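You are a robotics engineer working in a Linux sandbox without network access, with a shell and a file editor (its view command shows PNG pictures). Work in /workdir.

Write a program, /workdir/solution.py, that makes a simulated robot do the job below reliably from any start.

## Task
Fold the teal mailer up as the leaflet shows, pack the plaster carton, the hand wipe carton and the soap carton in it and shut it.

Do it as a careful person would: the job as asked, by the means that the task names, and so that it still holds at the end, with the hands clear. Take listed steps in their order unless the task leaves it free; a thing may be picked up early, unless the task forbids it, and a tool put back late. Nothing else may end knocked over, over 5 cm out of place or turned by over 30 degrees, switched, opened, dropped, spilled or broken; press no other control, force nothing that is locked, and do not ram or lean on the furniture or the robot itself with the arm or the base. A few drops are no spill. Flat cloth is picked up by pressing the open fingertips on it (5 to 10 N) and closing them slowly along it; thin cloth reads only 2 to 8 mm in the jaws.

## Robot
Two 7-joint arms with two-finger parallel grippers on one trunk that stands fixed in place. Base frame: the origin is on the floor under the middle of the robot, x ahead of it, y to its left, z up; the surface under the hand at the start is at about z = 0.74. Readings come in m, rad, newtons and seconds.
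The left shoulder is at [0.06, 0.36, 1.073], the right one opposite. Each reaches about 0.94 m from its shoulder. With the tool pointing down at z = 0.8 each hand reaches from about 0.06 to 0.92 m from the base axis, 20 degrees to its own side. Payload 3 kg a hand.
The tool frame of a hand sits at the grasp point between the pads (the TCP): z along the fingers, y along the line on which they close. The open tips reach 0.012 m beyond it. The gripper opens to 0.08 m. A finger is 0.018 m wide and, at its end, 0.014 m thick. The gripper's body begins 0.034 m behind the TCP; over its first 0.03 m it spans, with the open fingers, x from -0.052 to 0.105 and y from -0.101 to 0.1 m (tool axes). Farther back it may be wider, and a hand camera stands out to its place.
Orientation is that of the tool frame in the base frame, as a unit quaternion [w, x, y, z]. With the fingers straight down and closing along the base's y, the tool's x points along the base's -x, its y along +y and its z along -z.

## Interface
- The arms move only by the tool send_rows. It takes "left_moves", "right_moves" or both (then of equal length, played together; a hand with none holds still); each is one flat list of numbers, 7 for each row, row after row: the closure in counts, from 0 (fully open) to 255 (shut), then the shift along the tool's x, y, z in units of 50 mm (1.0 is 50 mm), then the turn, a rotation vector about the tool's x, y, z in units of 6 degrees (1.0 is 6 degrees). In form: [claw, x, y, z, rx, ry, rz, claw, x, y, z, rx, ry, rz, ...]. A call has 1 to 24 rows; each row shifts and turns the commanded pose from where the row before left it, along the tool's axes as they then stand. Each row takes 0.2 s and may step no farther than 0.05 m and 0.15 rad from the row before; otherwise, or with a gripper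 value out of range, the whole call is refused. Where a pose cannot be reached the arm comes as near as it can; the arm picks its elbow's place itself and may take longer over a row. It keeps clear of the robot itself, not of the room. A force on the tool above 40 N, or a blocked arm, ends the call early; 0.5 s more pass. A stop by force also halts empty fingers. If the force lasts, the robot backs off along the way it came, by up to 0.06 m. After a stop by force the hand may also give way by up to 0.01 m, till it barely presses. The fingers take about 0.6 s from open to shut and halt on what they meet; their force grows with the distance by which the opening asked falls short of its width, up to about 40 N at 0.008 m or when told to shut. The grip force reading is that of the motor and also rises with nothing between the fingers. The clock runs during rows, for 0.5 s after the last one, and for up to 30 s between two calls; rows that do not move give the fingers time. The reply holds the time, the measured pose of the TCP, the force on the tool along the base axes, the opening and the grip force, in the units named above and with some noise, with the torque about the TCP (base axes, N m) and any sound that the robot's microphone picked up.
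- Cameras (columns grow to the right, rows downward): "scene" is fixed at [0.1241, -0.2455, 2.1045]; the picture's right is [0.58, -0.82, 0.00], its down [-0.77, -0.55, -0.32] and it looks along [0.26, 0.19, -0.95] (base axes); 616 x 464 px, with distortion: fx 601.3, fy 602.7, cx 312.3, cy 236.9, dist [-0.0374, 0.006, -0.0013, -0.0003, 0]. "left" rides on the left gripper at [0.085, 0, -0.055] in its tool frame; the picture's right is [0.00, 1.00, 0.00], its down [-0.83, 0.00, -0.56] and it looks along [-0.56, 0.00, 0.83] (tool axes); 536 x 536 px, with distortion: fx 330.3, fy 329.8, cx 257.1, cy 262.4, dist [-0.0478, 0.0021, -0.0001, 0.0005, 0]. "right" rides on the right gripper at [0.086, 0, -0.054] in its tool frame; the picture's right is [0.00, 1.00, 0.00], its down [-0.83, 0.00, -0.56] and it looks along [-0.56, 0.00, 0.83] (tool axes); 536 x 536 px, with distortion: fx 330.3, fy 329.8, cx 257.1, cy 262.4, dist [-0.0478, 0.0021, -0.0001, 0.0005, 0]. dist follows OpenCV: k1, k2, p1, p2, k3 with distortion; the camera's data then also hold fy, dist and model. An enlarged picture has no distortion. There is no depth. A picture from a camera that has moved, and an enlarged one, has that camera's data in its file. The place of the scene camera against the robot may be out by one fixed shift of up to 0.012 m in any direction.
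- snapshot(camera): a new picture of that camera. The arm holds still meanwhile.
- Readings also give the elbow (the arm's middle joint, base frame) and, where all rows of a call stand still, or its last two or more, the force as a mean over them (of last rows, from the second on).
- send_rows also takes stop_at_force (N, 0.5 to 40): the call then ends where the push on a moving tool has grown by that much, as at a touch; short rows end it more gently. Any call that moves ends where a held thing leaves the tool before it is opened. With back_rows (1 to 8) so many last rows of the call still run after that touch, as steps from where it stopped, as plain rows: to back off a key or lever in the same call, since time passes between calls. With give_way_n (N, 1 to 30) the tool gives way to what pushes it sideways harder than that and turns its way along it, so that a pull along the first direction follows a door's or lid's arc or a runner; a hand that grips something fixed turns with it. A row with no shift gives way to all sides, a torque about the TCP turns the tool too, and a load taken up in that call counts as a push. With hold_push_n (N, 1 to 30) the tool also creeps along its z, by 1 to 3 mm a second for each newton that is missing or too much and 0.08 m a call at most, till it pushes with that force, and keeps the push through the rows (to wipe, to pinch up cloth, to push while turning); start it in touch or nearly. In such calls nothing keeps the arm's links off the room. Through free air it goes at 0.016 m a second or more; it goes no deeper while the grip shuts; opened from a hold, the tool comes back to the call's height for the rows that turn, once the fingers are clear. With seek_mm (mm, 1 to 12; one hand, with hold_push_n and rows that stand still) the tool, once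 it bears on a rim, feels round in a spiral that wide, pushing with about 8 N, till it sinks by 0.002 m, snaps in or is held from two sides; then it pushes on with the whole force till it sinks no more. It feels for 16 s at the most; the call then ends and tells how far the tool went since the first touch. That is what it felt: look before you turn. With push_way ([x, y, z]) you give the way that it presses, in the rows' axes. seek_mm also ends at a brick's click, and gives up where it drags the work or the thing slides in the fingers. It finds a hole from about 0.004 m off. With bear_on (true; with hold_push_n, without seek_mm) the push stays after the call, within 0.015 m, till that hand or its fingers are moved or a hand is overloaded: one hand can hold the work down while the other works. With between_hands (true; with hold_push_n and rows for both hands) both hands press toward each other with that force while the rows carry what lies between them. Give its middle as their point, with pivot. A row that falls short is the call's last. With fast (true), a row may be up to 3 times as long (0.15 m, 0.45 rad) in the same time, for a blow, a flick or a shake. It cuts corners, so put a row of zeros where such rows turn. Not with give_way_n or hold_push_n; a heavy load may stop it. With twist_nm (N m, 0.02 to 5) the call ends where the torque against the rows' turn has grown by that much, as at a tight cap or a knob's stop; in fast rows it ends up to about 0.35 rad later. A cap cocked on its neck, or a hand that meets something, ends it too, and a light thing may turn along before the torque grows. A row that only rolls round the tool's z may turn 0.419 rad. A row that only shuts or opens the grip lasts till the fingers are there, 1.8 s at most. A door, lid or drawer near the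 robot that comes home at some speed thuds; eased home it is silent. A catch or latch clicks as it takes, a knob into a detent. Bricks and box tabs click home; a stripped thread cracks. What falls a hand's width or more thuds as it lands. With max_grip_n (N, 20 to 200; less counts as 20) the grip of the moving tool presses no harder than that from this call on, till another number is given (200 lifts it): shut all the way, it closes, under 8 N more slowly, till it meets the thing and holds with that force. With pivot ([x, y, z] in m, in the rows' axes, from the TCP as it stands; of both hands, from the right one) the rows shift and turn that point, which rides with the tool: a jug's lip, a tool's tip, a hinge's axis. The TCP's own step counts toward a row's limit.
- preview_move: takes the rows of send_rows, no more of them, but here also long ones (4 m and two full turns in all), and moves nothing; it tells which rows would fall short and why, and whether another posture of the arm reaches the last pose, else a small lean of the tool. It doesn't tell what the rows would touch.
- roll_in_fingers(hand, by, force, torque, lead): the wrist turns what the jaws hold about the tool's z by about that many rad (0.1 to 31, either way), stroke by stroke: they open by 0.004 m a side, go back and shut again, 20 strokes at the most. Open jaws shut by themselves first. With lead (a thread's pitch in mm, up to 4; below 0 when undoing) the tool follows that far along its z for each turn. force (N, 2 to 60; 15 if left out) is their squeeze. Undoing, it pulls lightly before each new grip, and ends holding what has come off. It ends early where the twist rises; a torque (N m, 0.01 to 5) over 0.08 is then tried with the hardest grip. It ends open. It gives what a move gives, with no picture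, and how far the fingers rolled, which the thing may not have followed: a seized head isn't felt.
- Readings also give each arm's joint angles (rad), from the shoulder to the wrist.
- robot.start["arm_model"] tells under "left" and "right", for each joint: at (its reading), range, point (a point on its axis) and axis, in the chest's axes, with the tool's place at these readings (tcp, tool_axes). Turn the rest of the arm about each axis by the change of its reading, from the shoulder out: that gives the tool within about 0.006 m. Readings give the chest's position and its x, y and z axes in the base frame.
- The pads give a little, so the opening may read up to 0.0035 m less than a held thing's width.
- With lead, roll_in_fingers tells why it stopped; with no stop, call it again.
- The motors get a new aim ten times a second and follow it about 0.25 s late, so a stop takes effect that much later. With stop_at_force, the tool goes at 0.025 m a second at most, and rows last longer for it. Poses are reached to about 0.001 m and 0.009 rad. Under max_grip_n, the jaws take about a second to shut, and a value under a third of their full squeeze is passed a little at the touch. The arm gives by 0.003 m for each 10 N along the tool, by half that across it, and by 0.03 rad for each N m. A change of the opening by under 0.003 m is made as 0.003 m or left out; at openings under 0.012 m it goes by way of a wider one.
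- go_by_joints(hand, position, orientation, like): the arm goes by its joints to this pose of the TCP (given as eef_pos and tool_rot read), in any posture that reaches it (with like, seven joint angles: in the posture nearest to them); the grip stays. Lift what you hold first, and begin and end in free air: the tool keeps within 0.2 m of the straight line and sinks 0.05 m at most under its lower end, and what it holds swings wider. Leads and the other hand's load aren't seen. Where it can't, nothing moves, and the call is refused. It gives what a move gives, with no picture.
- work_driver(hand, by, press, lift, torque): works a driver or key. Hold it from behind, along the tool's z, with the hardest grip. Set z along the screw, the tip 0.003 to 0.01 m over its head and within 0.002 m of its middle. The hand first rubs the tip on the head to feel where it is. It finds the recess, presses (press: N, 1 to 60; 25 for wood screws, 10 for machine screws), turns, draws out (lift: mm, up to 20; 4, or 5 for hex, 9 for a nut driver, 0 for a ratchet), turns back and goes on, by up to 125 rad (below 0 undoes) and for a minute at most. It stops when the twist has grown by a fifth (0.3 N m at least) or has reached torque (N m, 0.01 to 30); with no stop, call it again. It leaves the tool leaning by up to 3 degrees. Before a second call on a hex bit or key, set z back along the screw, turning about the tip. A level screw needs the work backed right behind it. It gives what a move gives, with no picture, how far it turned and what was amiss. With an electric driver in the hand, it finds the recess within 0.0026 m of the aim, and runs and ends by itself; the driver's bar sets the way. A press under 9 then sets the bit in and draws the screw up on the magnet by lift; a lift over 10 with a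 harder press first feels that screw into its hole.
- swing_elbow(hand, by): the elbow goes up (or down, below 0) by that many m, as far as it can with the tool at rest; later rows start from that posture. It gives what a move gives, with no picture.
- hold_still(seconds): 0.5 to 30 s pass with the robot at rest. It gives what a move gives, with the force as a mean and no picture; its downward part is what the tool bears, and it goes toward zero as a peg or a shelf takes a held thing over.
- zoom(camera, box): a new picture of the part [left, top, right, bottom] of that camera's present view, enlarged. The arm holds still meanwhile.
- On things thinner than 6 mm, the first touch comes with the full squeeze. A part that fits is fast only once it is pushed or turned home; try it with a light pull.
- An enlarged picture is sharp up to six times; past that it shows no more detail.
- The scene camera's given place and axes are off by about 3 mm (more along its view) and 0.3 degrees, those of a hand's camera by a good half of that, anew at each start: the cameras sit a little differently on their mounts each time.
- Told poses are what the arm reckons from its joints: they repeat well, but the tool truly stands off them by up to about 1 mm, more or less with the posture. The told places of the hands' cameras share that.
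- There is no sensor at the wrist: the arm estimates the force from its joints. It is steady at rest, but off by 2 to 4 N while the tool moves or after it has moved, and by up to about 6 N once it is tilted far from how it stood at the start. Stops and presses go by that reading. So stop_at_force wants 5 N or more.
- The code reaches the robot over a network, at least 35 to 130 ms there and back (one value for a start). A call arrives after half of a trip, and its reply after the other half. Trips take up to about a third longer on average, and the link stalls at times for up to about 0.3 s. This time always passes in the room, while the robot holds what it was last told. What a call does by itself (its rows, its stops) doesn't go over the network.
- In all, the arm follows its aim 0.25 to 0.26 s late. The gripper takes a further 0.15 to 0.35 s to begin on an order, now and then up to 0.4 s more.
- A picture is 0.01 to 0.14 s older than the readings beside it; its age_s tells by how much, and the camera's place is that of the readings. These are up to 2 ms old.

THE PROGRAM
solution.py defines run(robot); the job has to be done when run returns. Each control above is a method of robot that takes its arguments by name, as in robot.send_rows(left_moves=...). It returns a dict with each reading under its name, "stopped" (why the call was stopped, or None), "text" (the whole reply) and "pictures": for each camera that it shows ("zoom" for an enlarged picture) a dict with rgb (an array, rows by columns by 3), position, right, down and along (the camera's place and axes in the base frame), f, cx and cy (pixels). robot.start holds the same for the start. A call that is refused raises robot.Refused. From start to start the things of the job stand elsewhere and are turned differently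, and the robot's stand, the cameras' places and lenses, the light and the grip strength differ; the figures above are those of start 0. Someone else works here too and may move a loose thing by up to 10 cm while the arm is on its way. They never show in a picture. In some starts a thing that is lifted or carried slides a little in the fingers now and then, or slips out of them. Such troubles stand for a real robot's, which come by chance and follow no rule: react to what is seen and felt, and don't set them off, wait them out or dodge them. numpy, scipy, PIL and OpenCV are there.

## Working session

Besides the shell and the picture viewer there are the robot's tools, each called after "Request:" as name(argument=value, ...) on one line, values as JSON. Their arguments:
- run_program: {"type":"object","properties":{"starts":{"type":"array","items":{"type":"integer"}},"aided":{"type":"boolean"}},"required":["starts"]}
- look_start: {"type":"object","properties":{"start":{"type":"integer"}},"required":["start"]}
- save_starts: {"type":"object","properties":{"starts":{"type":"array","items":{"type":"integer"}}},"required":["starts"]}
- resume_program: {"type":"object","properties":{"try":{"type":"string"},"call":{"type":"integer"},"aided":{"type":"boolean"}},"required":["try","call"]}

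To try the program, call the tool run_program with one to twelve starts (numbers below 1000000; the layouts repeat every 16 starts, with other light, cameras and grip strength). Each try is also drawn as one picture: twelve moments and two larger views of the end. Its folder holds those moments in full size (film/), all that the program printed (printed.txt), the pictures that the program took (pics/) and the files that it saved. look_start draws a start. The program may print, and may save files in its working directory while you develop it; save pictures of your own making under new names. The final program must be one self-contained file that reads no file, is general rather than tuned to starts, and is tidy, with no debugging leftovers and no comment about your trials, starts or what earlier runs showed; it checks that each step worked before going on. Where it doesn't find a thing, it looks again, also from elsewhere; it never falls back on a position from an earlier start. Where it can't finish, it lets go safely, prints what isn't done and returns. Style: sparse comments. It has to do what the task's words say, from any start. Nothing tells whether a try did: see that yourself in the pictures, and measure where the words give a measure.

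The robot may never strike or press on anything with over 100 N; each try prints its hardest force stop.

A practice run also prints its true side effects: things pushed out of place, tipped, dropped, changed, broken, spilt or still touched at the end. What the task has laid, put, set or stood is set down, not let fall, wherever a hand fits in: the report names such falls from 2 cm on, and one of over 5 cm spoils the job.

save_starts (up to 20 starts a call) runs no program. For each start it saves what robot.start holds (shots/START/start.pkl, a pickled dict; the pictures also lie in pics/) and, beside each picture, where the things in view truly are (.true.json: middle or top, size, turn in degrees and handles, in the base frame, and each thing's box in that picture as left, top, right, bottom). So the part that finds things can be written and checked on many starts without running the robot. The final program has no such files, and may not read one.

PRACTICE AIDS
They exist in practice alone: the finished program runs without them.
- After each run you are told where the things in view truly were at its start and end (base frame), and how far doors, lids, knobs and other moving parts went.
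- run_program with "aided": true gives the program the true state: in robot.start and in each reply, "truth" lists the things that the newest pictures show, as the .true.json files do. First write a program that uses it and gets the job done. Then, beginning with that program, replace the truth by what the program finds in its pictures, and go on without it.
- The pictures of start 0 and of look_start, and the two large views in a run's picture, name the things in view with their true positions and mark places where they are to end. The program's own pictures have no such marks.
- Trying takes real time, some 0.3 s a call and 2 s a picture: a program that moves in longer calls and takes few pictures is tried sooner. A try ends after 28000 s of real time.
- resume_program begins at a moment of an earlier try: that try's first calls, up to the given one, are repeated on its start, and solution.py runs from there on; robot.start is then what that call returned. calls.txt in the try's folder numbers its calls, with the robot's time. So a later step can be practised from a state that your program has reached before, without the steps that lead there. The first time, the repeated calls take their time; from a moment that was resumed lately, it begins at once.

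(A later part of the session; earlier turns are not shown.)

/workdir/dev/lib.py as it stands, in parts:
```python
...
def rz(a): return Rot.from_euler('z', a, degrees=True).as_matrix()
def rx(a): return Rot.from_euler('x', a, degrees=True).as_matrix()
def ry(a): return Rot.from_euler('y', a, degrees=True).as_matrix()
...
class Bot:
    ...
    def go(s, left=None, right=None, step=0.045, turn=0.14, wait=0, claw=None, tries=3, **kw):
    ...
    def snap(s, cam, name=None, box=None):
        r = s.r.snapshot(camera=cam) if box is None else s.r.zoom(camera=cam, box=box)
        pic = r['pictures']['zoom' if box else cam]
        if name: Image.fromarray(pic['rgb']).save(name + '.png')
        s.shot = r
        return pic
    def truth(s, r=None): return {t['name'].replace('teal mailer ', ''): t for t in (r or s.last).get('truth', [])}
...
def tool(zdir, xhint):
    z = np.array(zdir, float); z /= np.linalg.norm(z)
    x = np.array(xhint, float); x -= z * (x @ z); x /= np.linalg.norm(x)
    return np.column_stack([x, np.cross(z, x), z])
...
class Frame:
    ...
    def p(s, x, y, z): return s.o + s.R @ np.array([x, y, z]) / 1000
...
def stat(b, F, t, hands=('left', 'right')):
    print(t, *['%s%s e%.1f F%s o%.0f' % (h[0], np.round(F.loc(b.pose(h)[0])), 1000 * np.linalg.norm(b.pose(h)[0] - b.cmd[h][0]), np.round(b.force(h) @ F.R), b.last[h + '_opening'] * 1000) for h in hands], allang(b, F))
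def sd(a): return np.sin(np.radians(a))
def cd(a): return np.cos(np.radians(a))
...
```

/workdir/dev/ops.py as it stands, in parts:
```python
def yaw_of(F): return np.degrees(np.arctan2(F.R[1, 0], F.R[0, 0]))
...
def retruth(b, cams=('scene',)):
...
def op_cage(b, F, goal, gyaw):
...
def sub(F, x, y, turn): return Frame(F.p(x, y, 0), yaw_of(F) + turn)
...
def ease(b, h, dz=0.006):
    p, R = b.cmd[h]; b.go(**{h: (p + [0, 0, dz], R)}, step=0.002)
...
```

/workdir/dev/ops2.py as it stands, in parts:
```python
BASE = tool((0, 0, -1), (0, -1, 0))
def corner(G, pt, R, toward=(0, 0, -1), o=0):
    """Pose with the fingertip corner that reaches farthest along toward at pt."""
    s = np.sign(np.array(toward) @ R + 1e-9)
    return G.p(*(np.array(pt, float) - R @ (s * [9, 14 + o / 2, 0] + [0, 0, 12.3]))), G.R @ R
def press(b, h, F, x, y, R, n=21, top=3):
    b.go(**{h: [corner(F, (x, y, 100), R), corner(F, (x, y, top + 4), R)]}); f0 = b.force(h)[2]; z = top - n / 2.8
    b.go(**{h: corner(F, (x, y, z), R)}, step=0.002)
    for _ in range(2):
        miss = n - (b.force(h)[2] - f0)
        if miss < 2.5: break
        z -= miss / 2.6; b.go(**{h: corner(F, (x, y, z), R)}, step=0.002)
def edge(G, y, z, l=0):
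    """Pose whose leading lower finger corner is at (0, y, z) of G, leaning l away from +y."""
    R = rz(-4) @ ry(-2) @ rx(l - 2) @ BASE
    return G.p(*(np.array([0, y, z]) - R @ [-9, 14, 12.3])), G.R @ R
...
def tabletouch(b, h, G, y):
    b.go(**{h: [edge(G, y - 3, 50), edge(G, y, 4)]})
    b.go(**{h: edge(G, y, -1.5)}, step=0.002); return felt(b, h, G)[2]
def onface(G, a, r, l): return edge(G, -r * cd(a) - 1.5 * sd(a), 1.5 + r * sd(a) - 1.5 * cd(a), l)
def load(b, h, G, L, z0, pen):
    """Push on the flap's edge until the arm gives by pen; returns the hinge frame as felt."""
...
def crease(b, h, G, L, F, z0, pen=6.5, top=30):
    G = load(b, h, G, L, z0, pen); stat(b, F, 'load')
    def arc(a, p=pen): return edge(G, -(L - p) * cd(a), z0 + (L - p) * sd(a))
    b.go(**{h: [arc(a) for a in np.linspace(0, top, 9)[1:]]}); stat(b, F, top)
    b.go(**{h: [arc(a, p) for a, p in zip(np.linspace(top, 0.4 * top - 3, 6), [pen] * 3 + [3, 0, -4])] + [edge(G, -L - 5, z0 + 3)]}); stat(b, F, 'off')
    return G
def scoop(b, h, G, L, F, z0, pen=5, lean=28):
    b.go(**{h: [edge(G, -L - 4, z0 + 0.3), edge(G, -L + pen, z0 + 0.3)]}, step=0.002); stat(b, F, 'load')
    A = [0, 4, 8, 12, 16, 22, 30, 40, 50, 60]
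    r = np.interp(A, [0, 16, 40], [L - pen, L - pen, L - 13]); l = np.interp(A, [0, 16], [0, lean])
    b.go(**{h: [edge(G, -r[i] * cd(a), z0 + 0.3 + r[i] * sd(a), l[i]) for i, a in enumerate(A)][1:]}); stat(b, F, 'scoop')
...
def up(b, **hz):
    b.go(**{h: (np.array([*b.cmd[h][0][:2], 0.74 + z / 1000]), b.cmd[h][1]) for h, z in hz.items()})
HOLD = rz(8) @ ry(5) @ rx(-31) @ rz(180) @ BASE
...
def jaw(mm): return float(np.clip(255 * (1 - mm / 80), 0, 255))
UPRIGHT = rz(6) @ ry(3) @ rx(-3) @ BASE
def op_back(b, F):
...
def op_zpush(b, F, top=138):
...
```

```bash
cd /workdir; ls tmp | head -50; cat dev/geo.py; cat runs/042_start13/printed.txt | cut -c1-220 | tail -40
```

```text
a.png
b.png
"""Offline clearance model (mailer frame, mm)."""
import numpy as np
from lib import rx, ry, rz, tool, sd, cd
from PIL import Image, ImageDraw
def hand_boxes(o):
    B = {}
    for s in (1, -1):
        B['tip%+d' % s] = ((-9, 9), sorted((s * o / 2, s * (o / 2 + 14))), (-12, 12.3))
        B['fing%+d' % s] = ((-10.5, 10.5), sorted((s * o / 2, s * (o / 2 + 24.5))), (-37, -20))
        B['mid%+d' % s] = ((-10, 10), sorted((s * o / 2, s * (o / 2 + 18))), (-20, -12))
    B['palm'] = ((-21, 21), (-102, 102), (-50, -36))
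    B['body'] = ((-31, 31), (-102, 102), (-110, -50))
    B['box'] = ((-52, -31), (-16, 16), (-87, -48))
    B['cam'] = ((31, 105), (-22, 22), (-90, -52))
    B['wrist'] = ((-44, 44), (-44, 44), (-230, -110))
    return B
def mk(lims, R, p):
    L = np.array(lims, float); return (np.array(p) + R @ L.mean(1), R, (L[:, 1] - L[:, 0]) / 2)
def hand(pose, o=0):
    p, R = pose; return {n: mk(l, R, p) for n, l in hand_boxes(o).items()}
def card(**a):
    g = lambda k: a.get(k, 0); P = {}; Z = (-1.5, 1.5); I = np.eye(3); o = np.array([0, 0, 1.5])
    P['floor'] = mk(((-100, 100), (-58.5, 58.5), Z), I, o)
    for nm, s in (('F', -1), ('B', 1)):
        R = rx(s * g(nm)); p = o + [0, s * 59, 0]
        P[nm] = mk(((-97, 97), sorted((0, s * 58.5)), Z), R, p)
        for e, t in (('l', -1), ('r', 1)):
            n = e + nm.lower() + 'e'; Q = R @ ry(-t * g(n)); q = p + R @ [t * 97.3, 0, 0]
            P[n] = mk((sorted((0, t * 33)), sorted((s * 3.5, s * 56)), Z), Q, q); P[n + '2'] = mk((sorted((t * 33, t * 55)), sorted((s * 3.5, s * 46)), Z), Q, q)
        if s == 1:
            p = p + R @ [0, 58, 0]; R = R @ rx(g('Lid')); P['Lid'] = mk(((-89.5, 89.5), (0, 114.6), Z), R, p)
            P['T'] = mk(((-86, 86), (0, 52), Z), R @ rx(g('T')), p + R @ [0, 114.6, 0])
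            for e, t in (('lw', -1), ('rw', 1)):
                Q = R @ ry(-t * g(e)); q = p + R @ [t * 89.5, 0, 0]
                P[e] = mk((sorted((0, t * 25)), (15, 104), Z), Q, q); P[e + '2'] = mk((sorted((t * 25, t * 50)), (38, 95), Z), Q, q)
    for e, t in (('l', -1), ('r', 1)):
        p = o + [t * 100.7, 0, 0]; R = I
        for n, L, w in (('o', 58, 61), ('t', 6.9, 59), ('i', 57.5, 56)):
            R = R @ ry(-t * g(e + n)); P[e + n] = mk((sorted((0, t * L)), (-w, w), Z), R, p); p = p + R @ [t * L, 0, 0]
    return P
def sep(a, b):
    (c1, R1, h1), (c2, R2, h2) = a, b
    A = np.vstack([R1.T, R2.T, np.cross(R1.T[:, None], R2.T[None]).reshape(9, 3)]); n = np.linalg.norm(A, axis=1); A = A[n > 1e-6] / n[n > 1e-6, None]
    return np.max(abs(A @ (c2 - c1)) - abs(A @ R1) @ h1 - abs(A @ R2) @ h2)
def near(A, B, lim=8):
    r = sorted((sep(a, b), m, n) for m, a in A.items() for n, b in B.items())
    return ' '.join('%s/%s %.0f' % (m, n, d) for d, m, n in [x for x in r if x[0] < lim][:6] or r[:1])
TABLE = {'table': mk(((-900, 900), (-900, 900), (-50, 0)), np.eye(3), (0, 0, 0))}
def T(x, y, z, zdir=(0, 0, -1), xh=(0, -1, 0)): return np.array([x, y, z], float), tool(zdir, xh)
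def draw(groups, out, scale=1.1):
    im = Image.new('RGB', (1500, 520), 'white'); d = ImageDraw.Draw(im)
    for k, (i, j, cy) in enumerate(((0, 2, 450), (1, 2, 450), (0, 1, 300))):
        for G, col in zip(groups, ('teal', 'red', 'blue', 'orange')):
            for c, R, h in G.values():
                V = np.array([[x, y, z] for x in (-1, 1) for y in (-1, 1) for z in (-1, 1)]); W = c + (V * h) @ R.T
                for a in range(8):
                    for b in range(a):
                        if abs(V[a] - V[b]).sum() == 2: d.line([(250 + 500 * k + scale * W[n][i], cy - scale * W[n][j]) for n in (a, b)], fill=col)
    im.save(out)
-0.05518687555194912
STOPPED t=26 row 2 (left hand): the force on the tool passed its limit at 40 N (th
load l[12. 13. 18.] e8.4 F[-3.  7. 20.] o0 r[  35. -117.   13.] e3.2 F[-1. -7.  1.] o0 lbe=0 M[2. 9. 1.] -0 t0
STOPPED t=32 row 6 (left hand): the force on the tool passed its limit at 40 N (th
30 l[12. 15. 18.] e9.2 F[-1.  5. 23.] o0 r[  34. -105.   39.] e1.3 F[-0.  0. -2.] o0 lbe=0 M[ 3. 11.  1.] -0 t0
off l[12. 14. 18.] e9.2 F[-1.  5. 23.] o0 r[  35. -123.   16.] e0.9 F[-0.  0. -1.] o0 lbe=0 M[ 3. 11.  1.] -0 t0
load l[12. 14. 18.] e9.2 F[-1.  5. 23.] o0 r[  34. -115.   14.] e2.9 F[-1. -7.  0.] o0 lbe=0 M[ 3. 11.  1.] -0 t0
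STOPPED t=42 row 8 (left hand): the force on the tool passed its limit at 40 N (th
scoop l[13. 15. 18.] e9.7 F[ 2.  6. 21.] o0 r[ 36. -87.  46.] e1.0 F[ 1. -1. -3.] o0 F=4 lbe=0 lo=1 M[ 3. 15.  1.] -0 t0
140 l[13. 14. 18.] e7.1 F[ 1.  5. 15.] o0 r[ 35. -31.  38.] e0.6 F[ 1.  0. -4.] o0 F=4 lbe=0 lo=1 M[ 4. 14.  1.] -0 t0
off l[13. 14. 18.] e7.0 F[ 2.  5. 15.] o0 r[  35. -109.   52.] e0.6 F[ 0. -1. -3.] o0 F=4 lo=1 M[ 3. 13.  1.] -0 t0
fwd r[ 36. -31.  38.] e1.3 F[ 2. -0. -3.] o0 F=4 lo=1 M[ 3. 13.  1.] -0 t0
off r[  36. -109.   52.] e1.0 F[ 1. -0. -2.] o0 F=4 lo=1 M[ 3. 13.  1.] -0 t0
rev r[ 35. -81.  50.] e1.2 F[ 1.  0. -2.] o0 F=4 lo=0 M[ 3. 13.  1.] -0 t0
off r[  35. -110.   52.] e1.2 F[ 1.  1. -3.] o0 F=4 M[ 2. 13.  1.] -0 t0
fwd r[ 35. -31.  38.] e1.3 F[ 1.  0. -2.] o0 F=4 M[ 2. 13.  1.] -0 t0
off r[  35. -110.   52.] e1.4 F[ 1.  1. -3.] o0 F=4 M[ 2. 13.  1.] -0 t0
0.2712221361261813
load l[-13. 292.  13.] e6.3 F[ 0. 12.  2.] o0 r[ 14. 177.  18.] e10.6 F[-0. -7. 18.] o0  M[0. 0. 2.] 0 t0
30 l[-13. 287.  36.] e7.5 F[ 0. 15.  0.] o0 r[ 14. 177.  18.] e10.5 F[-0. -7. 19.] o0 T=26 M[ 1. -0.  2.] 0 t0
off l[-13. 297.  15.] e1.0 F[-1. -1.  3.] o0 r[ 14. 177.  18.] e10.6 F[-0. -7. 18.] o0 T=9 M[ 1. -0.  2.] 0 t0
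load l[-13. 291.  14.] e4.4 F[-1.  8.  2.] o0 r[ 14. 177.  18.] e10.5 F[-0. -7. 18.] o0 T=10 M[ 1. -0.  2.] 0 t0
scoop l[-12. 267.  42.] e2.7 F[0. 8. 3.] o0 r[ 14. 177.  18.] e10.6 F[-0. -7. 18.] o0 T=60 M[ 1. -0.  2.] 0 t0
116 l[-12. 231.  45.] e1.5 F[1. 4. 3.] o0 r[ 14. 177.  18.] e7.8 F[ 0. -4. 13.] o0 T=114 M[ 1. -0.  2.] 0 t0
off l[-12. 290.  52.] e0.6 F[ 1. -0.  1.] o0 r[ 14. 177.  18.] e7.8 F[ 0. -4. 13.] o0 T=57 M[ 1. -0.  2.] 0 t0
grip l[-65. 247.  33.] e0.8 F[1. 1. 2.] o2 r[ 59. -36.  15.] e5.7 F[-3. -4. 14.] o0 F=4 T=65 M[0. 0. 1.] -0 t0
30 l[-65. 216. 121.] e1.9 F[ 0. -0. -2.] o2 r[ 60. -36.  15.] e5.9 F[-1. -2. 13.] o0 F=4 B=23 Lid=10 T=46 M[-0.  1.  2.] -0 t0
60 l[-65. 144. 185.] e2.0 F[ 1.  2. -1.] o2 r[ 60. -35.  15.] e5.9 F[-1. -1. 12.] o0 F=4 B=53 Lid=10 T=30 M[1. 2. 2.] -0 t0
  NOTE left hand out of reach, approached as far as the arm can: row 6 (row 6: the arm would meet the other arm; short by 0.005 m and 0.017 rad)
95 l[-65.  38. 207.] e0.0 F[-2.  2. -2.] o2 r[ 60. -35.  15.] e5.9 F[-1. -1. 12.] o0 F=4 B=88 Lid=8 T=14 M[-0.  1.  2.] 1 t0
back l[-64. 170. 171.] e1.8 F[2. 1. 3.] o2 r[ 60. -35.  15.] e6.0 F[-1. -1. 14.] o0 F=4 B=49 Lid=3 T=37 M[1. 2. 1.] -0 t0
let go l[-65. 172. 243.] e0.6 F[ 0. -1.  1.] o50 r[ 60. -35.  15.] e6.0 F[-0.  0. 11.] o0 F=4 B=37 Lid=1 T=39 M[1. 2. 1.] -0 t0
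behind l[ 48. 194.  51.] e1.4 F[1. 1. 0.] o0 r[ 60. -35.  15.] e6.0 F[-1.  0. 12.] o0 F=4 B=45 Lid=2 T=40 M[1. 2. 1.] -0 t0
up l[48. 82. 50.] e1.2 F[1. 1. 2.] o0 r[ 60. -35.  15.] e6.0 F[-1. -0. 13.] o0 F=4 B=85 Lid=4 T=40 M[1. 2. 1.] -0 t0
110 l[48. 66. 49.] e5.3 F[ 1. 14. -0.] o0 r[ 60. -36.  16.] e6.1 F[-1. -4. 14.] o0 F=4 B=103 Lid=-13 T=34 M[0. 0. 1.] -0 t0
125 l[48. 56. 46.] e6.5 F[-3. 13.  4.] o0 r[ 60. -36.  16.] e6.1 F[-1. -4. 14.] o0 F=4 B=116 Lid=-26 T=18 M[0. 0. 1.] -0 t0
138 l[48. 47. 40.] e5.8 F[-2. 12.  6.] o0 r[ 60. -37.  16.] e6.1 F[-1. -4. 14.] o0 F=4 B=130 Lid=-41 T=8 M[0. 0. 1.] -0 t0
off l[ 48. 233.  50.] e1.4 F[ 2. -1.  2.] o0 r[ 60. -37.  16.] e6.1 F[-0. -4. 14.] o0 F=4 B=58 Lid=-13 T=30 M[0. 0. 1.] -0 t0
```

View /workdir/start0/pics/000_scene.png

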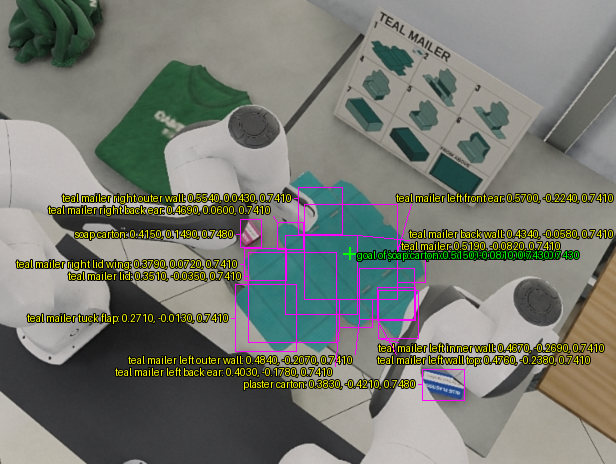

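```bash
cd /workdir; python3 - <<'E'
import json,pickle
t=json.load(open('shots/13/pics/000_scene.true.json'))
T=t if isinstance(t,list) else t.get('things',t)
for e in T:
    if any(k in e['name'] for k in ('tuck','right inner','carton')) or e['name']=='teal mailer': print(e)
s=pickle.load(open('shots/13/start.pkl','rb'))
print(s.keys()); print(s['arm_model']['right'])
E
cat runs/025_start13/calls.txt | head -12; cat dev/mk.sh
```

```text
{'name': 'teal mailer', 'centre': [0.502, -0.188, 0.741], 'size': [0.201, 0.118, 0.003], 'yaw': -4.0, 'tilt': 0, 'foot_top_z': [0.74, 0.743], 'box': [281, 196, 377, 301]}
{'name': 'plaster carton', 'centre': [0.44, -0.409, 0.748], 'size': [0.09, 0.046, 0.017], 'yaw': 51.0, 'tilt': 0, 'foot_top_z': [0.74, 0.757], 'box': [407, 203, 451, 230]}
{'name': 'hand wipe carton', 'centre': [0.551, -0.38, 0.748], 'size': [0.085, 0.048, 0.017], 'yaw': -34.0, 'tilt': 0, 'foot_top_z': [0.74, 0.757], 'box': [378, 163, 402, 203]}
{'name': 'soap carton', 'centre': [0.475, 0.255, 0.748], 'size': [0.072, 0.044, 0.017], 'yaw': -96.0, 'tilt': 0, 'foot_top_z': [0.74, 0.757], 'box': [127, 376, 159, 391]}
{'name': 'teal mailer tuck flap', 'centre': [0.519, 0.068, 0.741], 'handles': [[0.52, 0.086, 0.741]], 'moves': 'turns', 'axis': [1.0, -0.07, 0.0], 'pivot': [0.517, 0.043, 0.741], 'now': -0.0, 'shut_open': [90.0, 0.0], 'box': [216, 284, 226, 291]}
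dict_keys(['stopped', 'text', 'clock', 'left_eef_pos', 'left_tool_rot', 'left_contact_force', 'left_wrist_torque', 'left_opening', 'left_grasp_force', 'left_joint angles', 'left_elbow', 'right_eef_pos', 'right_tool_rot', 'right_contact_force', 'right_wrist_torque', 'right_opening', 'right_grasp_force', 'right_joint angles', 'right_elbow', 'chest position', 'chest axes', 'pictures', 'arm_model'])
{'at': [-0.10228, -0.30491, 0.01902, 2.63964, 0.00785, 0.80721, -0.08919], 'range': [[-2.86234, 2.86234], [-1.72788, 1.72788], [-2.86234, 2.86234], [0.10472, 3.03687], [-2.86234, 2.86234], [-0.57596, 3.12414], [-3.64774, 2.07694]], 'point': [[0.06, -0.36, 0.0], [0.06, -0.36, 0.0], [-0.0344, -0.3503, 0.3014], [0.0441, -0.3568, 0.3262], [0.3771, -0.3861, 0.1201], [0.3771, -0.3861, 0.1201], [0.4648, -0.394, 0.0131]], 'axis': [[0.0, 0.0, 1.0], [0.1022, 0.9948, 0.0], [-0.2987, 0.0307, 0.9539], [0.0841, 0.9964, -0.0057], [0.7192, -0.0647, -0.6917], [0.0894, 0.996, -0.0001], [-0.0003, -0.0001, -1.0]], 'slides': [False, False, False, False, False, False, False], 'tcp': [0.4647, -0.394, -0.0869], 'tool_axes': [[-1.0, 0.0003, 0.0003], [0.0003, 1.0, -0.0001], [-0.0003, -0.0001, -1.0]]}
1 0.1 s snapshot
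2 3.0 s send_rows
3 4.0 s send_rows
4 6.2 s send_rows
5 10.7 s send_rows
6 12.2 s send_rows
7 12.3 s snapshot
8 14.0 s send_rows
9 15.2 s send_rows
10 17.1 s send_rows
11 18.3 s send_rows
12 18.3 s snapshot
#!/bin/bash
cd /workdir/dev; cat lib.py "$@" > ../solution.py
```

```bash
cd /workdir
cat > dev/ops3.py <<'E'
def over2(b, h, G, L, F, top, lean=28):
    r = L - 13
    def at(a): return onface(G, a, r, np.interp(a, [70, 120], [lean, 32]))
    b.go(**{h: [at(a) for a in [62] + list(range(70, top - 10, 10)) + [top - 10, top - 6, top - 3, top]]}); stat(b, F, top)
    b.go(**{h: [at(a) for a in range(top - 10, 55, -12)] + [edge(G, -45, 45, lean)]}); stat(b, F, 'off')
def raise2(b, F, holder, pusher, G, L, back, top, shift=0, n=19):
    b.go(**{pusher: edge(G, -L - 30, 110), holder: corner(G, (0, back, 110), HOLD)}, claw=255)
    z0 = tabletouch(b, pusher, G, -L - 5)
    press(b, holder, G, 0, back, HOLD, n=n); b.snap('scene')
    G = crease(b, pusher, G, L, F, z0)
    scoop(b, pusher, G, L, F, z0); ease(b, holder, 0.002)
    if shift: b.go(**{pusher: [edge(G, -L - 2, 42, 28), edge(sub(G, shift, 0, 0), -L - 2, 22, 28)]})
    over2(b, pusher, sub(G, shift, 0, 0), L, F, top)
    up(b, left=130, right=130)
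def wallgrip(F, x, a, r=42, lean=0, flip=1, dz=0):
    """Pinch on the front wall standing at a degrees; flip=1 puts the camera toward +x."""
    R = rx(90 - a) @ ry(lean) @ tool((0, 0, -1), (flip, 0, 0))
    return F.p(x, -59 - r * cd(a), 1.5 + r * sd(a) + dz), F.R @ R
def now(b, n, d=0): return b.truth().get(n, {'now': d})['now']
def op_turn(b, F, goal, gyaw):
    a = now(b, 'front wall', 68)
    b.go(right=[wallgrip(F, 20, a, 130, flip=-1)], claw=jaw(40)); b.go(right=wallgrip(F, 20, a, flip=-1), step=0.02)
    b.go(right=wallgrip(F, 20, a, flip=-1), claw=255, wait=3); stat(b, F, 'grip')
    c = F.o[:2]; y0 = yaw_of(F); n = 16
    Gs = [Frame(c + (np.array(goal) - c) * k / n, y0 + (gyaw - y0) * k / n) for k in range(1, n + 1)]
    b.go(right=[wallgrip(G, 20, a, flip=-1) for G in Gs]); G = Gs[-1]; stat(b, G, 'moved')
    b.go(right=wallgrip(G, 20, a, flip=-1), claw=jaw(40), wait=3); b.go(right=wallgrip(G, 20, a, 130, flip=-1))
E
cat > dev/e19.py <<'E'
def run(robot):
    b = Bot(robot); F = retruth(b)
    op_cage(b, F, (0.50, -0.09), 0)
    F = retruth(b)
    raise2(b, F, 'left', 'right', sub(F, 22, -59, 0), 58, 38, 138, -48)
    F = retruth(b)
    raise2(b, F, 'right', 'left', sub(F, 0, 231.6, 180), 52, 56, 116)
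    F = retruth(b)
    op_back(b, F); op_zpush(b, F); b.snap('scene')
E
dev/mk.sh ops.py ops2.py ops3.py e19.py
```

```text
(no output)
```

Request:
run_program(starts=[13], aided=true)

```text
start 13: the program ran to its end; ended at 136 s after 86 calls; force stops 11, the hardest at 45 N; side effects: refill box is still touched; picture: runs/044_start13/film.png
truly, at the start (base frame, m): teal mailer middle [0.502, -0.188, 0.741], turned -4.0 degrees; plaster carton middle [0.44, -0.409, 0.748], turned 51.0 degrees; teal mailer inside top [0.502, -0.184, 0.743], turned -4.0 degrees; hand wipe carton middle [0.551, -0.38, 0.748], turned -34.0 degrees; soap carton middle [0.475, 0.255, 0.748], turned -96.0 degrees; teal mailer front wall middle [0.496, -0.276, 0.741], turned to 0.0 degrees (shut 90.0, open 0.0); teal mailer tuck flap middle [0.519, 0.068, 0.741], turned to -0.0 degrees (shut 90.0, open 0.0); teal mailer left front ear middle [0.373, -0.267, 0.741], turned to -0.0 degrees (shut 90.0, open 0.0); teal mailer lid middle [0.513, -0.014, 0.741], turned to -0.0 degrees (shut 90.0, open 0.0); teal mailer left lid wing middle [0.403, -0.006, 0.741], turned to 0.0 degrees (shut 90.0, open 0.0); teal mailer right front ear middle [0.619, -0.283, 0.741], turned to -0.0 degrees (shut 90.0, open 0.0); teal mailer back wall middle [0.508, -0.1, 0.741], turned to -0.0 degrees (shut 90.0, open 0.0); teal mailer right lid wing middle [0.624, -0.02, 0.741], turned to 0.0 degrees (shut 90.0, open 0.0); teal mailer left back ear middle [0.384, -0.094, 0.741], turned to 0.0 degrees (shut 90.0, open 0.0); teal mailer left outer wall middle [0.372, -0.18, 0.741], turned to -0.0 degrees (shut 90.0, open 0.0); teal mailer left wall top middle [0.34, -0.178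, 0.741], turned to -0.0 degrees (shut 90.0, open 0.0)
truly, at the end (base frame, m): teal mailer middle [0.505, -0.077, 0.741], turned -1.0 degrees; plaster carton middle [0.44, -0.409, 0.748], turned 51.0 degrees; teal mailer inside top [0.505, -0.073, 0.743], turned -1.0 degrees; soap carton middle [0.478, 0.245, 0.748], turned -96.0 degrees; teal mailer tuck flap middle [0.508, 0.18, 0.742], turned to 0.1 degrees (shut 90.0, open 0.0); teal mailer front wall middle [0.504, -0.16, 0.757], turned to 33.4 degrees (shut 90.0, open 0.0); teal mailer right front ear middle [0.627, -0.161, 0.757], turned to 0.0 degrees (shut 90.0, open 0.0); teal mailer right outer wall middle [0.635, -0.078, 0.742], turned to 0.0 degrees (shut 90.0, open 0.0); teal mailer lid middle [0.507, 0.098, 0.742], turned to -0.0 degrees (shut 90.0, open 0.0); teal mailer right lid wing middle [0.618, 0.097, 0.742], turned to 0.1 degrees (shut 90.0, open 0.0); teal mailer right wall top middle [0.667, -0.079, 0.742], turned to 0.0 degrees (shut 90.0, open 0.0); teal mailer back wall middle [0.506, 0.011, 0.742], turned to -0.0 degrees (shut 90.0, open 0.0); teal mailer right back ear middle [0.629, 0.008, 0.742], turned to 0.2 degrees (shut 90.0, open 0.0); teal mailer right inner wall middle [0.699, -0.079, 0.742], turned to -0.0 degrees (shut 90.0, open 0.0); teal mailer left lid wing middle [0.396, 0.1, 0.742], turned to 0.1 degrees (shut 90.0, open 0.0); teal mailer left front ear middle [0.38, -0.157, 0.757], turned to 0.0 degrees (shut 90.0, open 0.0)
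truly, parts that move: teal mailer front wall turns from 90 (shut) to 0 (open) degrees: 0 at the start, 0 to 59 on the way, 33.4 at the end; teal mailer tuck flap turns from 90 (shut) to 0 (open) degrees: -0 at the start, -0 to 0.1 on the way, 0.1 at the end; teal mailer left front ear turns from 90 (shut) to 0 (open) degrees: -0 at the start, -0 to -0 on the way, 0 at the end; teal mailer lid turns from 90 (shut) to 0 (open) degrees: -0 at the start, -0 to -0 on the way, -0 at the end; teal mailer left lid wing turns from 90 (shut) to 0 (open) degrees: 0 at the start, 0 to 0.1 on the way, 0.1 at the end; teal mailer right front ear turns from 90 (shut) to 0 (open) degrees: -0 at the start, -0 to -0 on the way, 0 at the end; teal mailer back wall turns from 90 (shut) to 0 (open) degrees: -0 at the start, -0 to -0 on the way, -0 at the end; teal mailer right lid wing turns from 90 (shut) to 0 (open) degrees: 0 at the start, 0 to 0.1 on the way, 0.1 at the end
sed its limit at 45 N (th
STOPPED t=78 row 5 (left hand): the force on the tool passed its limit at 40 N (th
STOPPED t=79 row 4 (left hand): the force on the tool passed its limit at 42 N (th
load l[-13. 270.  30.] e0.6 F[-1.  1.  0.] o0 r[ 12. 179.  18.] e7.9 F[-3. -5. 16.] o0  M[0. 0. 2.] -0 t0
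30 l[-13. 257.  52.] e0.4 F[-0.  1. -0.] o0 r[ 12. 179.  18.] e7.9 F[-3. -4. 16.] o0  M[0. 0. 2.] -0 t0
off l[-13. 276.  32.] e0.5 F[-1. -0.  2.] o0 r[ 12. 179.  18.] e7.9 F[-4. -5. 16.] o0  M[0. 0. 2.] -0 t0
load l[-13. 265.  30.] e0.5 F[-1.  1.  2.] o0 r[ 12. 179.  18.] e7.9 F[-3. -5. 16.] o0  M[0. 0. 2.] -0 t0
scoop l[-13. 243.  58.] e0.6 F[ 1.  1. -0.] o0 r[ 12. 179.  18.] e7.9 F[-3. -1. 16.] o0  M[0. 0. 2.] -0 t0
116 l[-13. 208.  44.] e0.7 F[ 0. -0.  1.] o0 r[ 12. 179.  18.] e6.0 F[-3. -1. 12.] o0  M[0. 0. 2.] -0 t0
off l[-13. 268.  52.] e0.3 F[ 1. -1.  1.] o0 r[ 12. 179.  18.] e6.0 F[-2. -0. 11.] o0  M[0. 0. 2.] -0 t0
grip l[-66. 247.  34.] e0.8 F[0. 2. 1.] o0 r[ 58. -35.  15.] e6.7 F[-5. -3. 12.] o0 F=33 M[1. 0. 1.] -0 t0
30 l[-65. 215. 124.] e0.8 F[0. 2. 1.] o0 r[ 58. -35.  15.] e6.7 F[-5. -3. 12.] o0 F=33 M[1. 0. 1.] -0 t0
60 l[-66. 143. 187.] e0.6 F[-1. -0.  0.] o0 r[ 58. -35.  15.] e6.7 F[-4. -2. 12.] o0 F=33 M[1. 0. 1.] -0 t0
  NOTE left hand out of reach, approached as far as the arm can: row 1 (row 1: the arm would meet the other arm; short by 0.015 m and 0.035 rad)
95 l[-65. 127. 194.] e0.0 F[-1.  0.  1.] o0 r[ 58. -35.  15.] e6.7 F[-5. -3. 12.] o0 F=33 M[1. 0. 1.] -0 t0
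  NOTE left hand out of reach, approached as far as the arm can: row 1 (row 1: the arm would meet the other arm; short by 0.036 m and 0.087 rad)
back l[-65. 127. 194.] e0.0 F[-1.  0.  1.] o0 r[ 58. -35.  15.] e6.7 F[-4. -4. 12.] o0 F=33 M[1. 0. 1.] -0 t0
let go l[-66. 171. 243.] e1.5 F[ 1. -1. -1.] o50 r[ 58. -35.  15.] e6.7 F[-3. -3. 11.] o0 F=33 M[1. 0. 1.] -0 t0
behind l[ 47. 193.  50.] e1.1 F[0. 1. 1.] o0 r[ 58. -35.  15.] e6.8 F[-4. -2. 12.] o0 F=33 M[2. 0. 1.] -0 t0
up l[47. 82. 49.] e0.8 F[2. 1. 2.] o0 r[ 58. -35.  15.] e6.8 F[-3. -2. 11.] o0 F=33 M[2. 0. 1.] -0 t0
110 l[47. 60. 48.] e1.5 F[1. 2. 1.] o0 r[ 58. -35.  15.] e6.8 F[-4. -3. 12.] o0 F=33 M[2. 0. 1.] -0 t0
125 l[47. 49. 43.] e1.1 F[1. 1. 2.] o0 r[ 58. -34.  15.] e6.8 F[-4. -2. 12.] o0 F=33 M[2. 0. 1.] -0 t0
138 l[47. 41. 36.] e1.5 F[1. 1. 3.] o0 r[ 58. -34.  15.] e6.8 F[-3. -2. 12.] o0 F=33 M[2. 0. 1.] -0 t0
off l[ 48. 234.  50.] e0.7 F[ 1. -2. -1.] o0 r[ 58. -35.  16.] e7.0 F[-3. -2. 11.] o0 F=33 M[2. 0. 1.] -0 t0
```

```bash
cd /workdir; cut -c1-200 $(ls -d runs/* | tail -1)/printed.txt | head -16
```

```text
moved l[-168.   72.   12.] e1.0 F[-2. -1.  2.] o0 r[169. -73.  13.] e1.3 F[-0. -0. -1.] o0  M[ 0. -8.  2.] 2 t0
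load l[ 11. -23.  18.] e8.6 F[-3.  7. 19.] o0 r[  35. -123.   13.] e6.0 F[  2. -13.  -0.] o0  M[0. 2. 1.] 0 t0
STOPPED t=27 row 7 (left hand): the force on the tool passed its limit at 40 N (th
30 l[ 12. -23.  18.] e8.8 F[-1.  5. 21.] o0 r[  34. -110.   39.] e0.9 F[-0. -0. -2.] o0 F=3 M[2. 5. 1.] 0 t0
off l[ 12. -23.  18.] e8.8 F[-1.  5. 21.] o0 r[  34. -128.   17.] e1.0 F[-1. -0. -1.] o0 F=3 M[2. 5. 1.] 0 t0
load l[ 12. -23.  18.] e8.8 F[-1.  6. 21.] o0 r[  34. -121.   14.] e3.3 F[-0. -6. -1.] o0 F=3 M[2. 4. 1.] 0 t0
scoop l[ 12. -22.  18.] e9.0 F[-1.  6. 20.] o0 r[ 35. -94.  49.] e3.0 F[ 0. -6. -1.] o0 F=59 lo=0 M[3. 6. 1.] 0 t0
STOPPED t=41 row 7 (right hand): the force on the tool passed its limit at 44 N (t
138 l[ 13. -23.  18.] e7.6 F[ 4.  6. 17.] o0 r[-13. -39.  40.] e1.5 F[-2. -6.  5.] o0 F=45 M[ 6. 21.  1.] -3 t0
off l[ 13. -23.  18.] e7.5 F[ 4.  5. 18.] o0 r[ -14. -114.   50.] e2.7 F[-1.  1. -3.] o0 F=33 M[ 6. 21.  1.] -3 t0
STOPPED t=54 row 4 (left hand): the force on the tool passed its limit at 40 N (th
STOPPED t=60 row 3 (left hand): the force on the tool passed its limit at 40 N (th
STOPPED t=64 row 3 (left hand): the force on the tool passed its limit at 40 N (th
STOPPED t=68 row 3 (left hand): the force on the tool passed its limit at 40 N (th
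STOPPED t=70 row 9 (left hand): the force on the tool passed its limit at 40 N (th
STOPPED t=73 row 3 (left hand): the force on the tool passed its limit at 43 N (th
```

View /workdir/runs/044_start13/film.png

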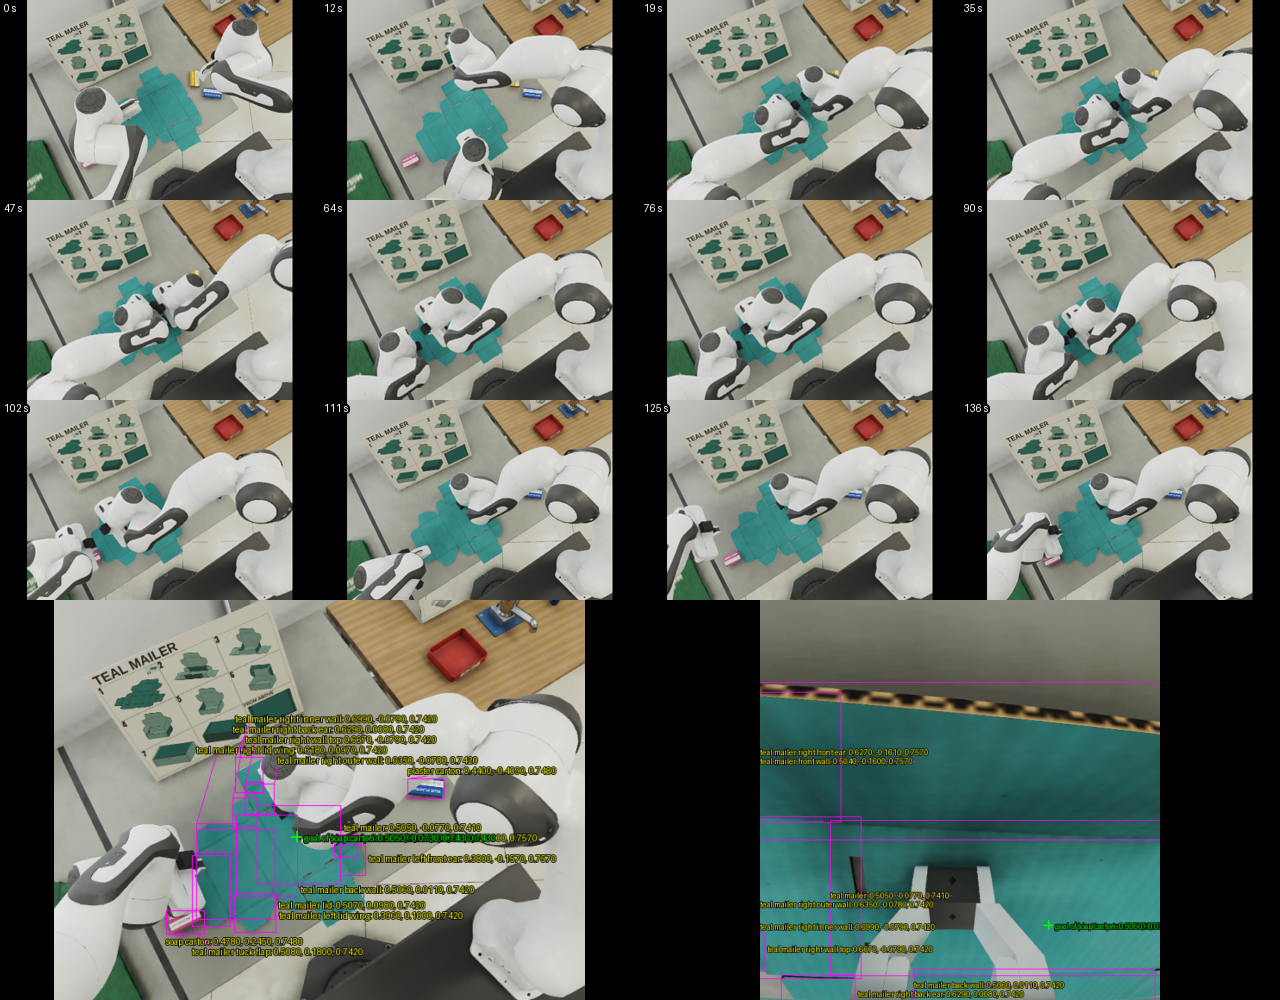

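```bash
cd /workdir
cat > dev/ops3.py <<'E'
def now(b, n, d=0): return b.truth().get(n, {'now': d})['now']
def push(G, L, a, l=28, s=12):
    """Finger leaning l behind a flap of length L that stands at a."""
    r = L if a < 90 - l else L - s
    y, z = -r * cd(a) - 1.5 * sd(a), 1.5 + r * sd(a) - 1.5 * cd(a)
    if a < 90 - l: y, z = y + s * sd(l), z - s * cd(l)
    return edge(G, y, max(z, 1.5 + 18 * sd(l)), l)
def fold(b, h, G, L, F, a0, top):
    def at(a): return push(G, L, a, np.interp(a, [70, 120], [28, 32]))
    b.go(**{h: [at(a) for a in [*np.arange(a0, top - 10, 9), top - 10, top - 6, top - 3, top]]}); stat(b, F, top)
    b.go(**{h: [at(a) for a in range(top - 10, 50, -12)] + [edge(G, -45, 45, 28)]}); stat(b, F, 'off')
def op_tuck(b, F):
    G = sub(F, 0, 231.6, 180); L = 52
    b.go(left=edge(G, -L - 30, 110), right=corner(G, (0, 56, 110), HOLD), claw=255)
    z0 = tabletouch(b, 'left', G, -L - 5)
    press(b, 'right', G, 0, 56, HOLD, n=19); b.snap('scene')
    G = crease(b, 'left', G, L, F, z0)
    scoop(b, 'left', G, L, F, z0); ease(b, 'right', 0.002)
    fold(b, 'left', G, L, F, 68, 120)
    up(b, left=130, right=130)
def tuckgrip(F, y0, x, a, d, r=36):
    u = np.array([0, cd(d), sd(d)]); R = 231.3 - y0
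    return F.at(*(np.array([x, y0 + R * cd(a), 1.5 + R * sd(a)]) + r * u), zdir=-u, xh=(-1, 0, 0))
def pull(b, F, y0, x, top, dtop, back):
    def grip(a, r=36): return tuckgrip(F, y0, x, a, 65 + a * (dtop - 65) / top, r)
    b.go(left=grip(0, 110), claw=jaw(36))
    b.go(left=grip(0), step=0.02); b.go(left=grip(0), claw=255, wait=3); stat(b, F, 'grip')
    b.go(left=[grip(a) for a in np.arange(0, top + 1, 5)[1:]]); stat(b, F, top)
    b.go(left=[grip(a) for a in np.arange(top, back - 1, -5)[1:]]); stat(b, F, 'back')
    b.go(left=grip(back), claw=jaw(50), wait=3); b.go(left=grip(back, 110)); stat(b, F, 'let go')
def op_front(b, F):
    R = rz(6) @ ry(3) @ rx(22) @ BASE
    press(b, 'right', F, 0, -88, R, n=15); b.snap('scene')
    pull(b, F, -59, 30, 60, 110, 15)
    b.go(right=corner(F, (0, -88, 3.5), R), step=0.002); b.go(right=corner(F, (0, -135, 60), R), step=0.015); b.snap('scene'); stat(b, F, 'free')
    F = retruth(b); G = sub(F, 22, -59, 0)
    b.go(right=edge(G, -90, 60, 28)); b.go(left=corner(G, (0, 72, 110), HOLD), claw=255)
    press(b, 'left', G, 0, 72, HOLD, n=16)
    b.go(right=[edge(G, -75, 11, 28), push(G, 58, 18)], step=0.015)
    fold(b, 'right', G, 58, F, 18, 138)
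    up(b, left=130, right=130)
def op_back(b, F):
    press(b, 'right', F, -40, -26, UPRIGHT, n=15); b.snap('scene')
    pull(b, F, 59, 50, 85, 105, 45)
    op_zpush(b, F); up(b, left=250, right=130)
def wallgrip(F, x, a, r=42, lean=0, flip=1, dz=0):
    """Pinch on the front wall standing at a degrees; flip=1 puts the camera toward +x."""
    R = rx(90 - a) @ ry(lean) @ tool((0, 0, -1), (flip, 0, 0))
    return F.p(x, -59 - r * cd(a), 1.5 + r * sd(a) + dz), F.R @ R
def op_turn(b, F, goal, gyaw):
    a = now(b, 'front wall', 68)
    b.go(right=[wallgrip(F, 25, a, 130, flip=-1)], claw=jaw(40)); b.go(right=wallgrip(F, 25, a, flip=-1), step=0.02)
    b.go(right=wallgrip(F, 25, a, flip=-1), claw=255, wait=3); stat(b, F, 'grip')
    c = F.o[:2]; y0 = yaw_of(F); n = 16
    Gs = [Frame(c + (np.array(goal) - c) * k / n, y0 + (gyaw - y0) * k / n) for k in range(1, n + 1)]
    b.go(right=[wallgrip(G, 25, a, flip=-1) for G in Gs]); G = Gs[-1]; stat(b, G, 'moved')
    b.go(right=wallgrip(G, 25, a, flip=-1), claw=jaw(40), wait=3); b.go(right=wallgrip(G, 25, a, 130, flip=-1))
def carton(b, h, name, to, az=180):
    t = b.truth(b.shot)[name]; a = (t['yaw'] - az + 90) % 180 - 90 + az
    def at(p, z, a): return np.array([p[0], p[1], 0.74 + z / 1000]), tool((0, 0, -1), (cd(a), sd(a), 0))
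    b.go(**{h: at(t['centre'], 90, a)}, claw=0); b.go(**{h: at(t['centre'], 17, a)}, step=0.025)
    b.go(**{h: at(t['centre'], 17, a)}, claw=255, wait=3)
    b.go(**{h: [at(t['centre'], 70, a), at(to, 70, az), at(to, 30, az)]}); b.go(**{h: at(to, 18, az)}, step=0.006)
    b.go(**{h: at(to, 18, az)}, claw=0, wait=3); b.go(**{h: at(to, 130, az)})
E
cat > dev/e19.py <<'E'
def run(robot):
    b = Bot(robot); F = retruth(b)
    carton(b, 'left', 'soap carton', (0.42, 0.33))
    op_cage(b, F, (0.51, -0.09), -20)
    op_tuck(b, retruth(b))
    op_front(b, retruth(b))
    op_back(b, retruth(b))
    op_turn(b, retruth(b), (0.50, -0.06), -90); b.snap('scene')
E
cat > dev/p.sh <<'E'
#!/bin/bash
d=$(ls -d /workdir/runs/* | tail -1); n=$(wc -c < $d/printed.txt); echo $d $n; head -c $((n>2900 ? n-2900 : 0)) $d/printed.txt | cut -c1-190
E
chmod +x dev/p.sh; dev/mk.sh ops.py ops2.py ops3.py e19.py
```

```text
(no output)
```

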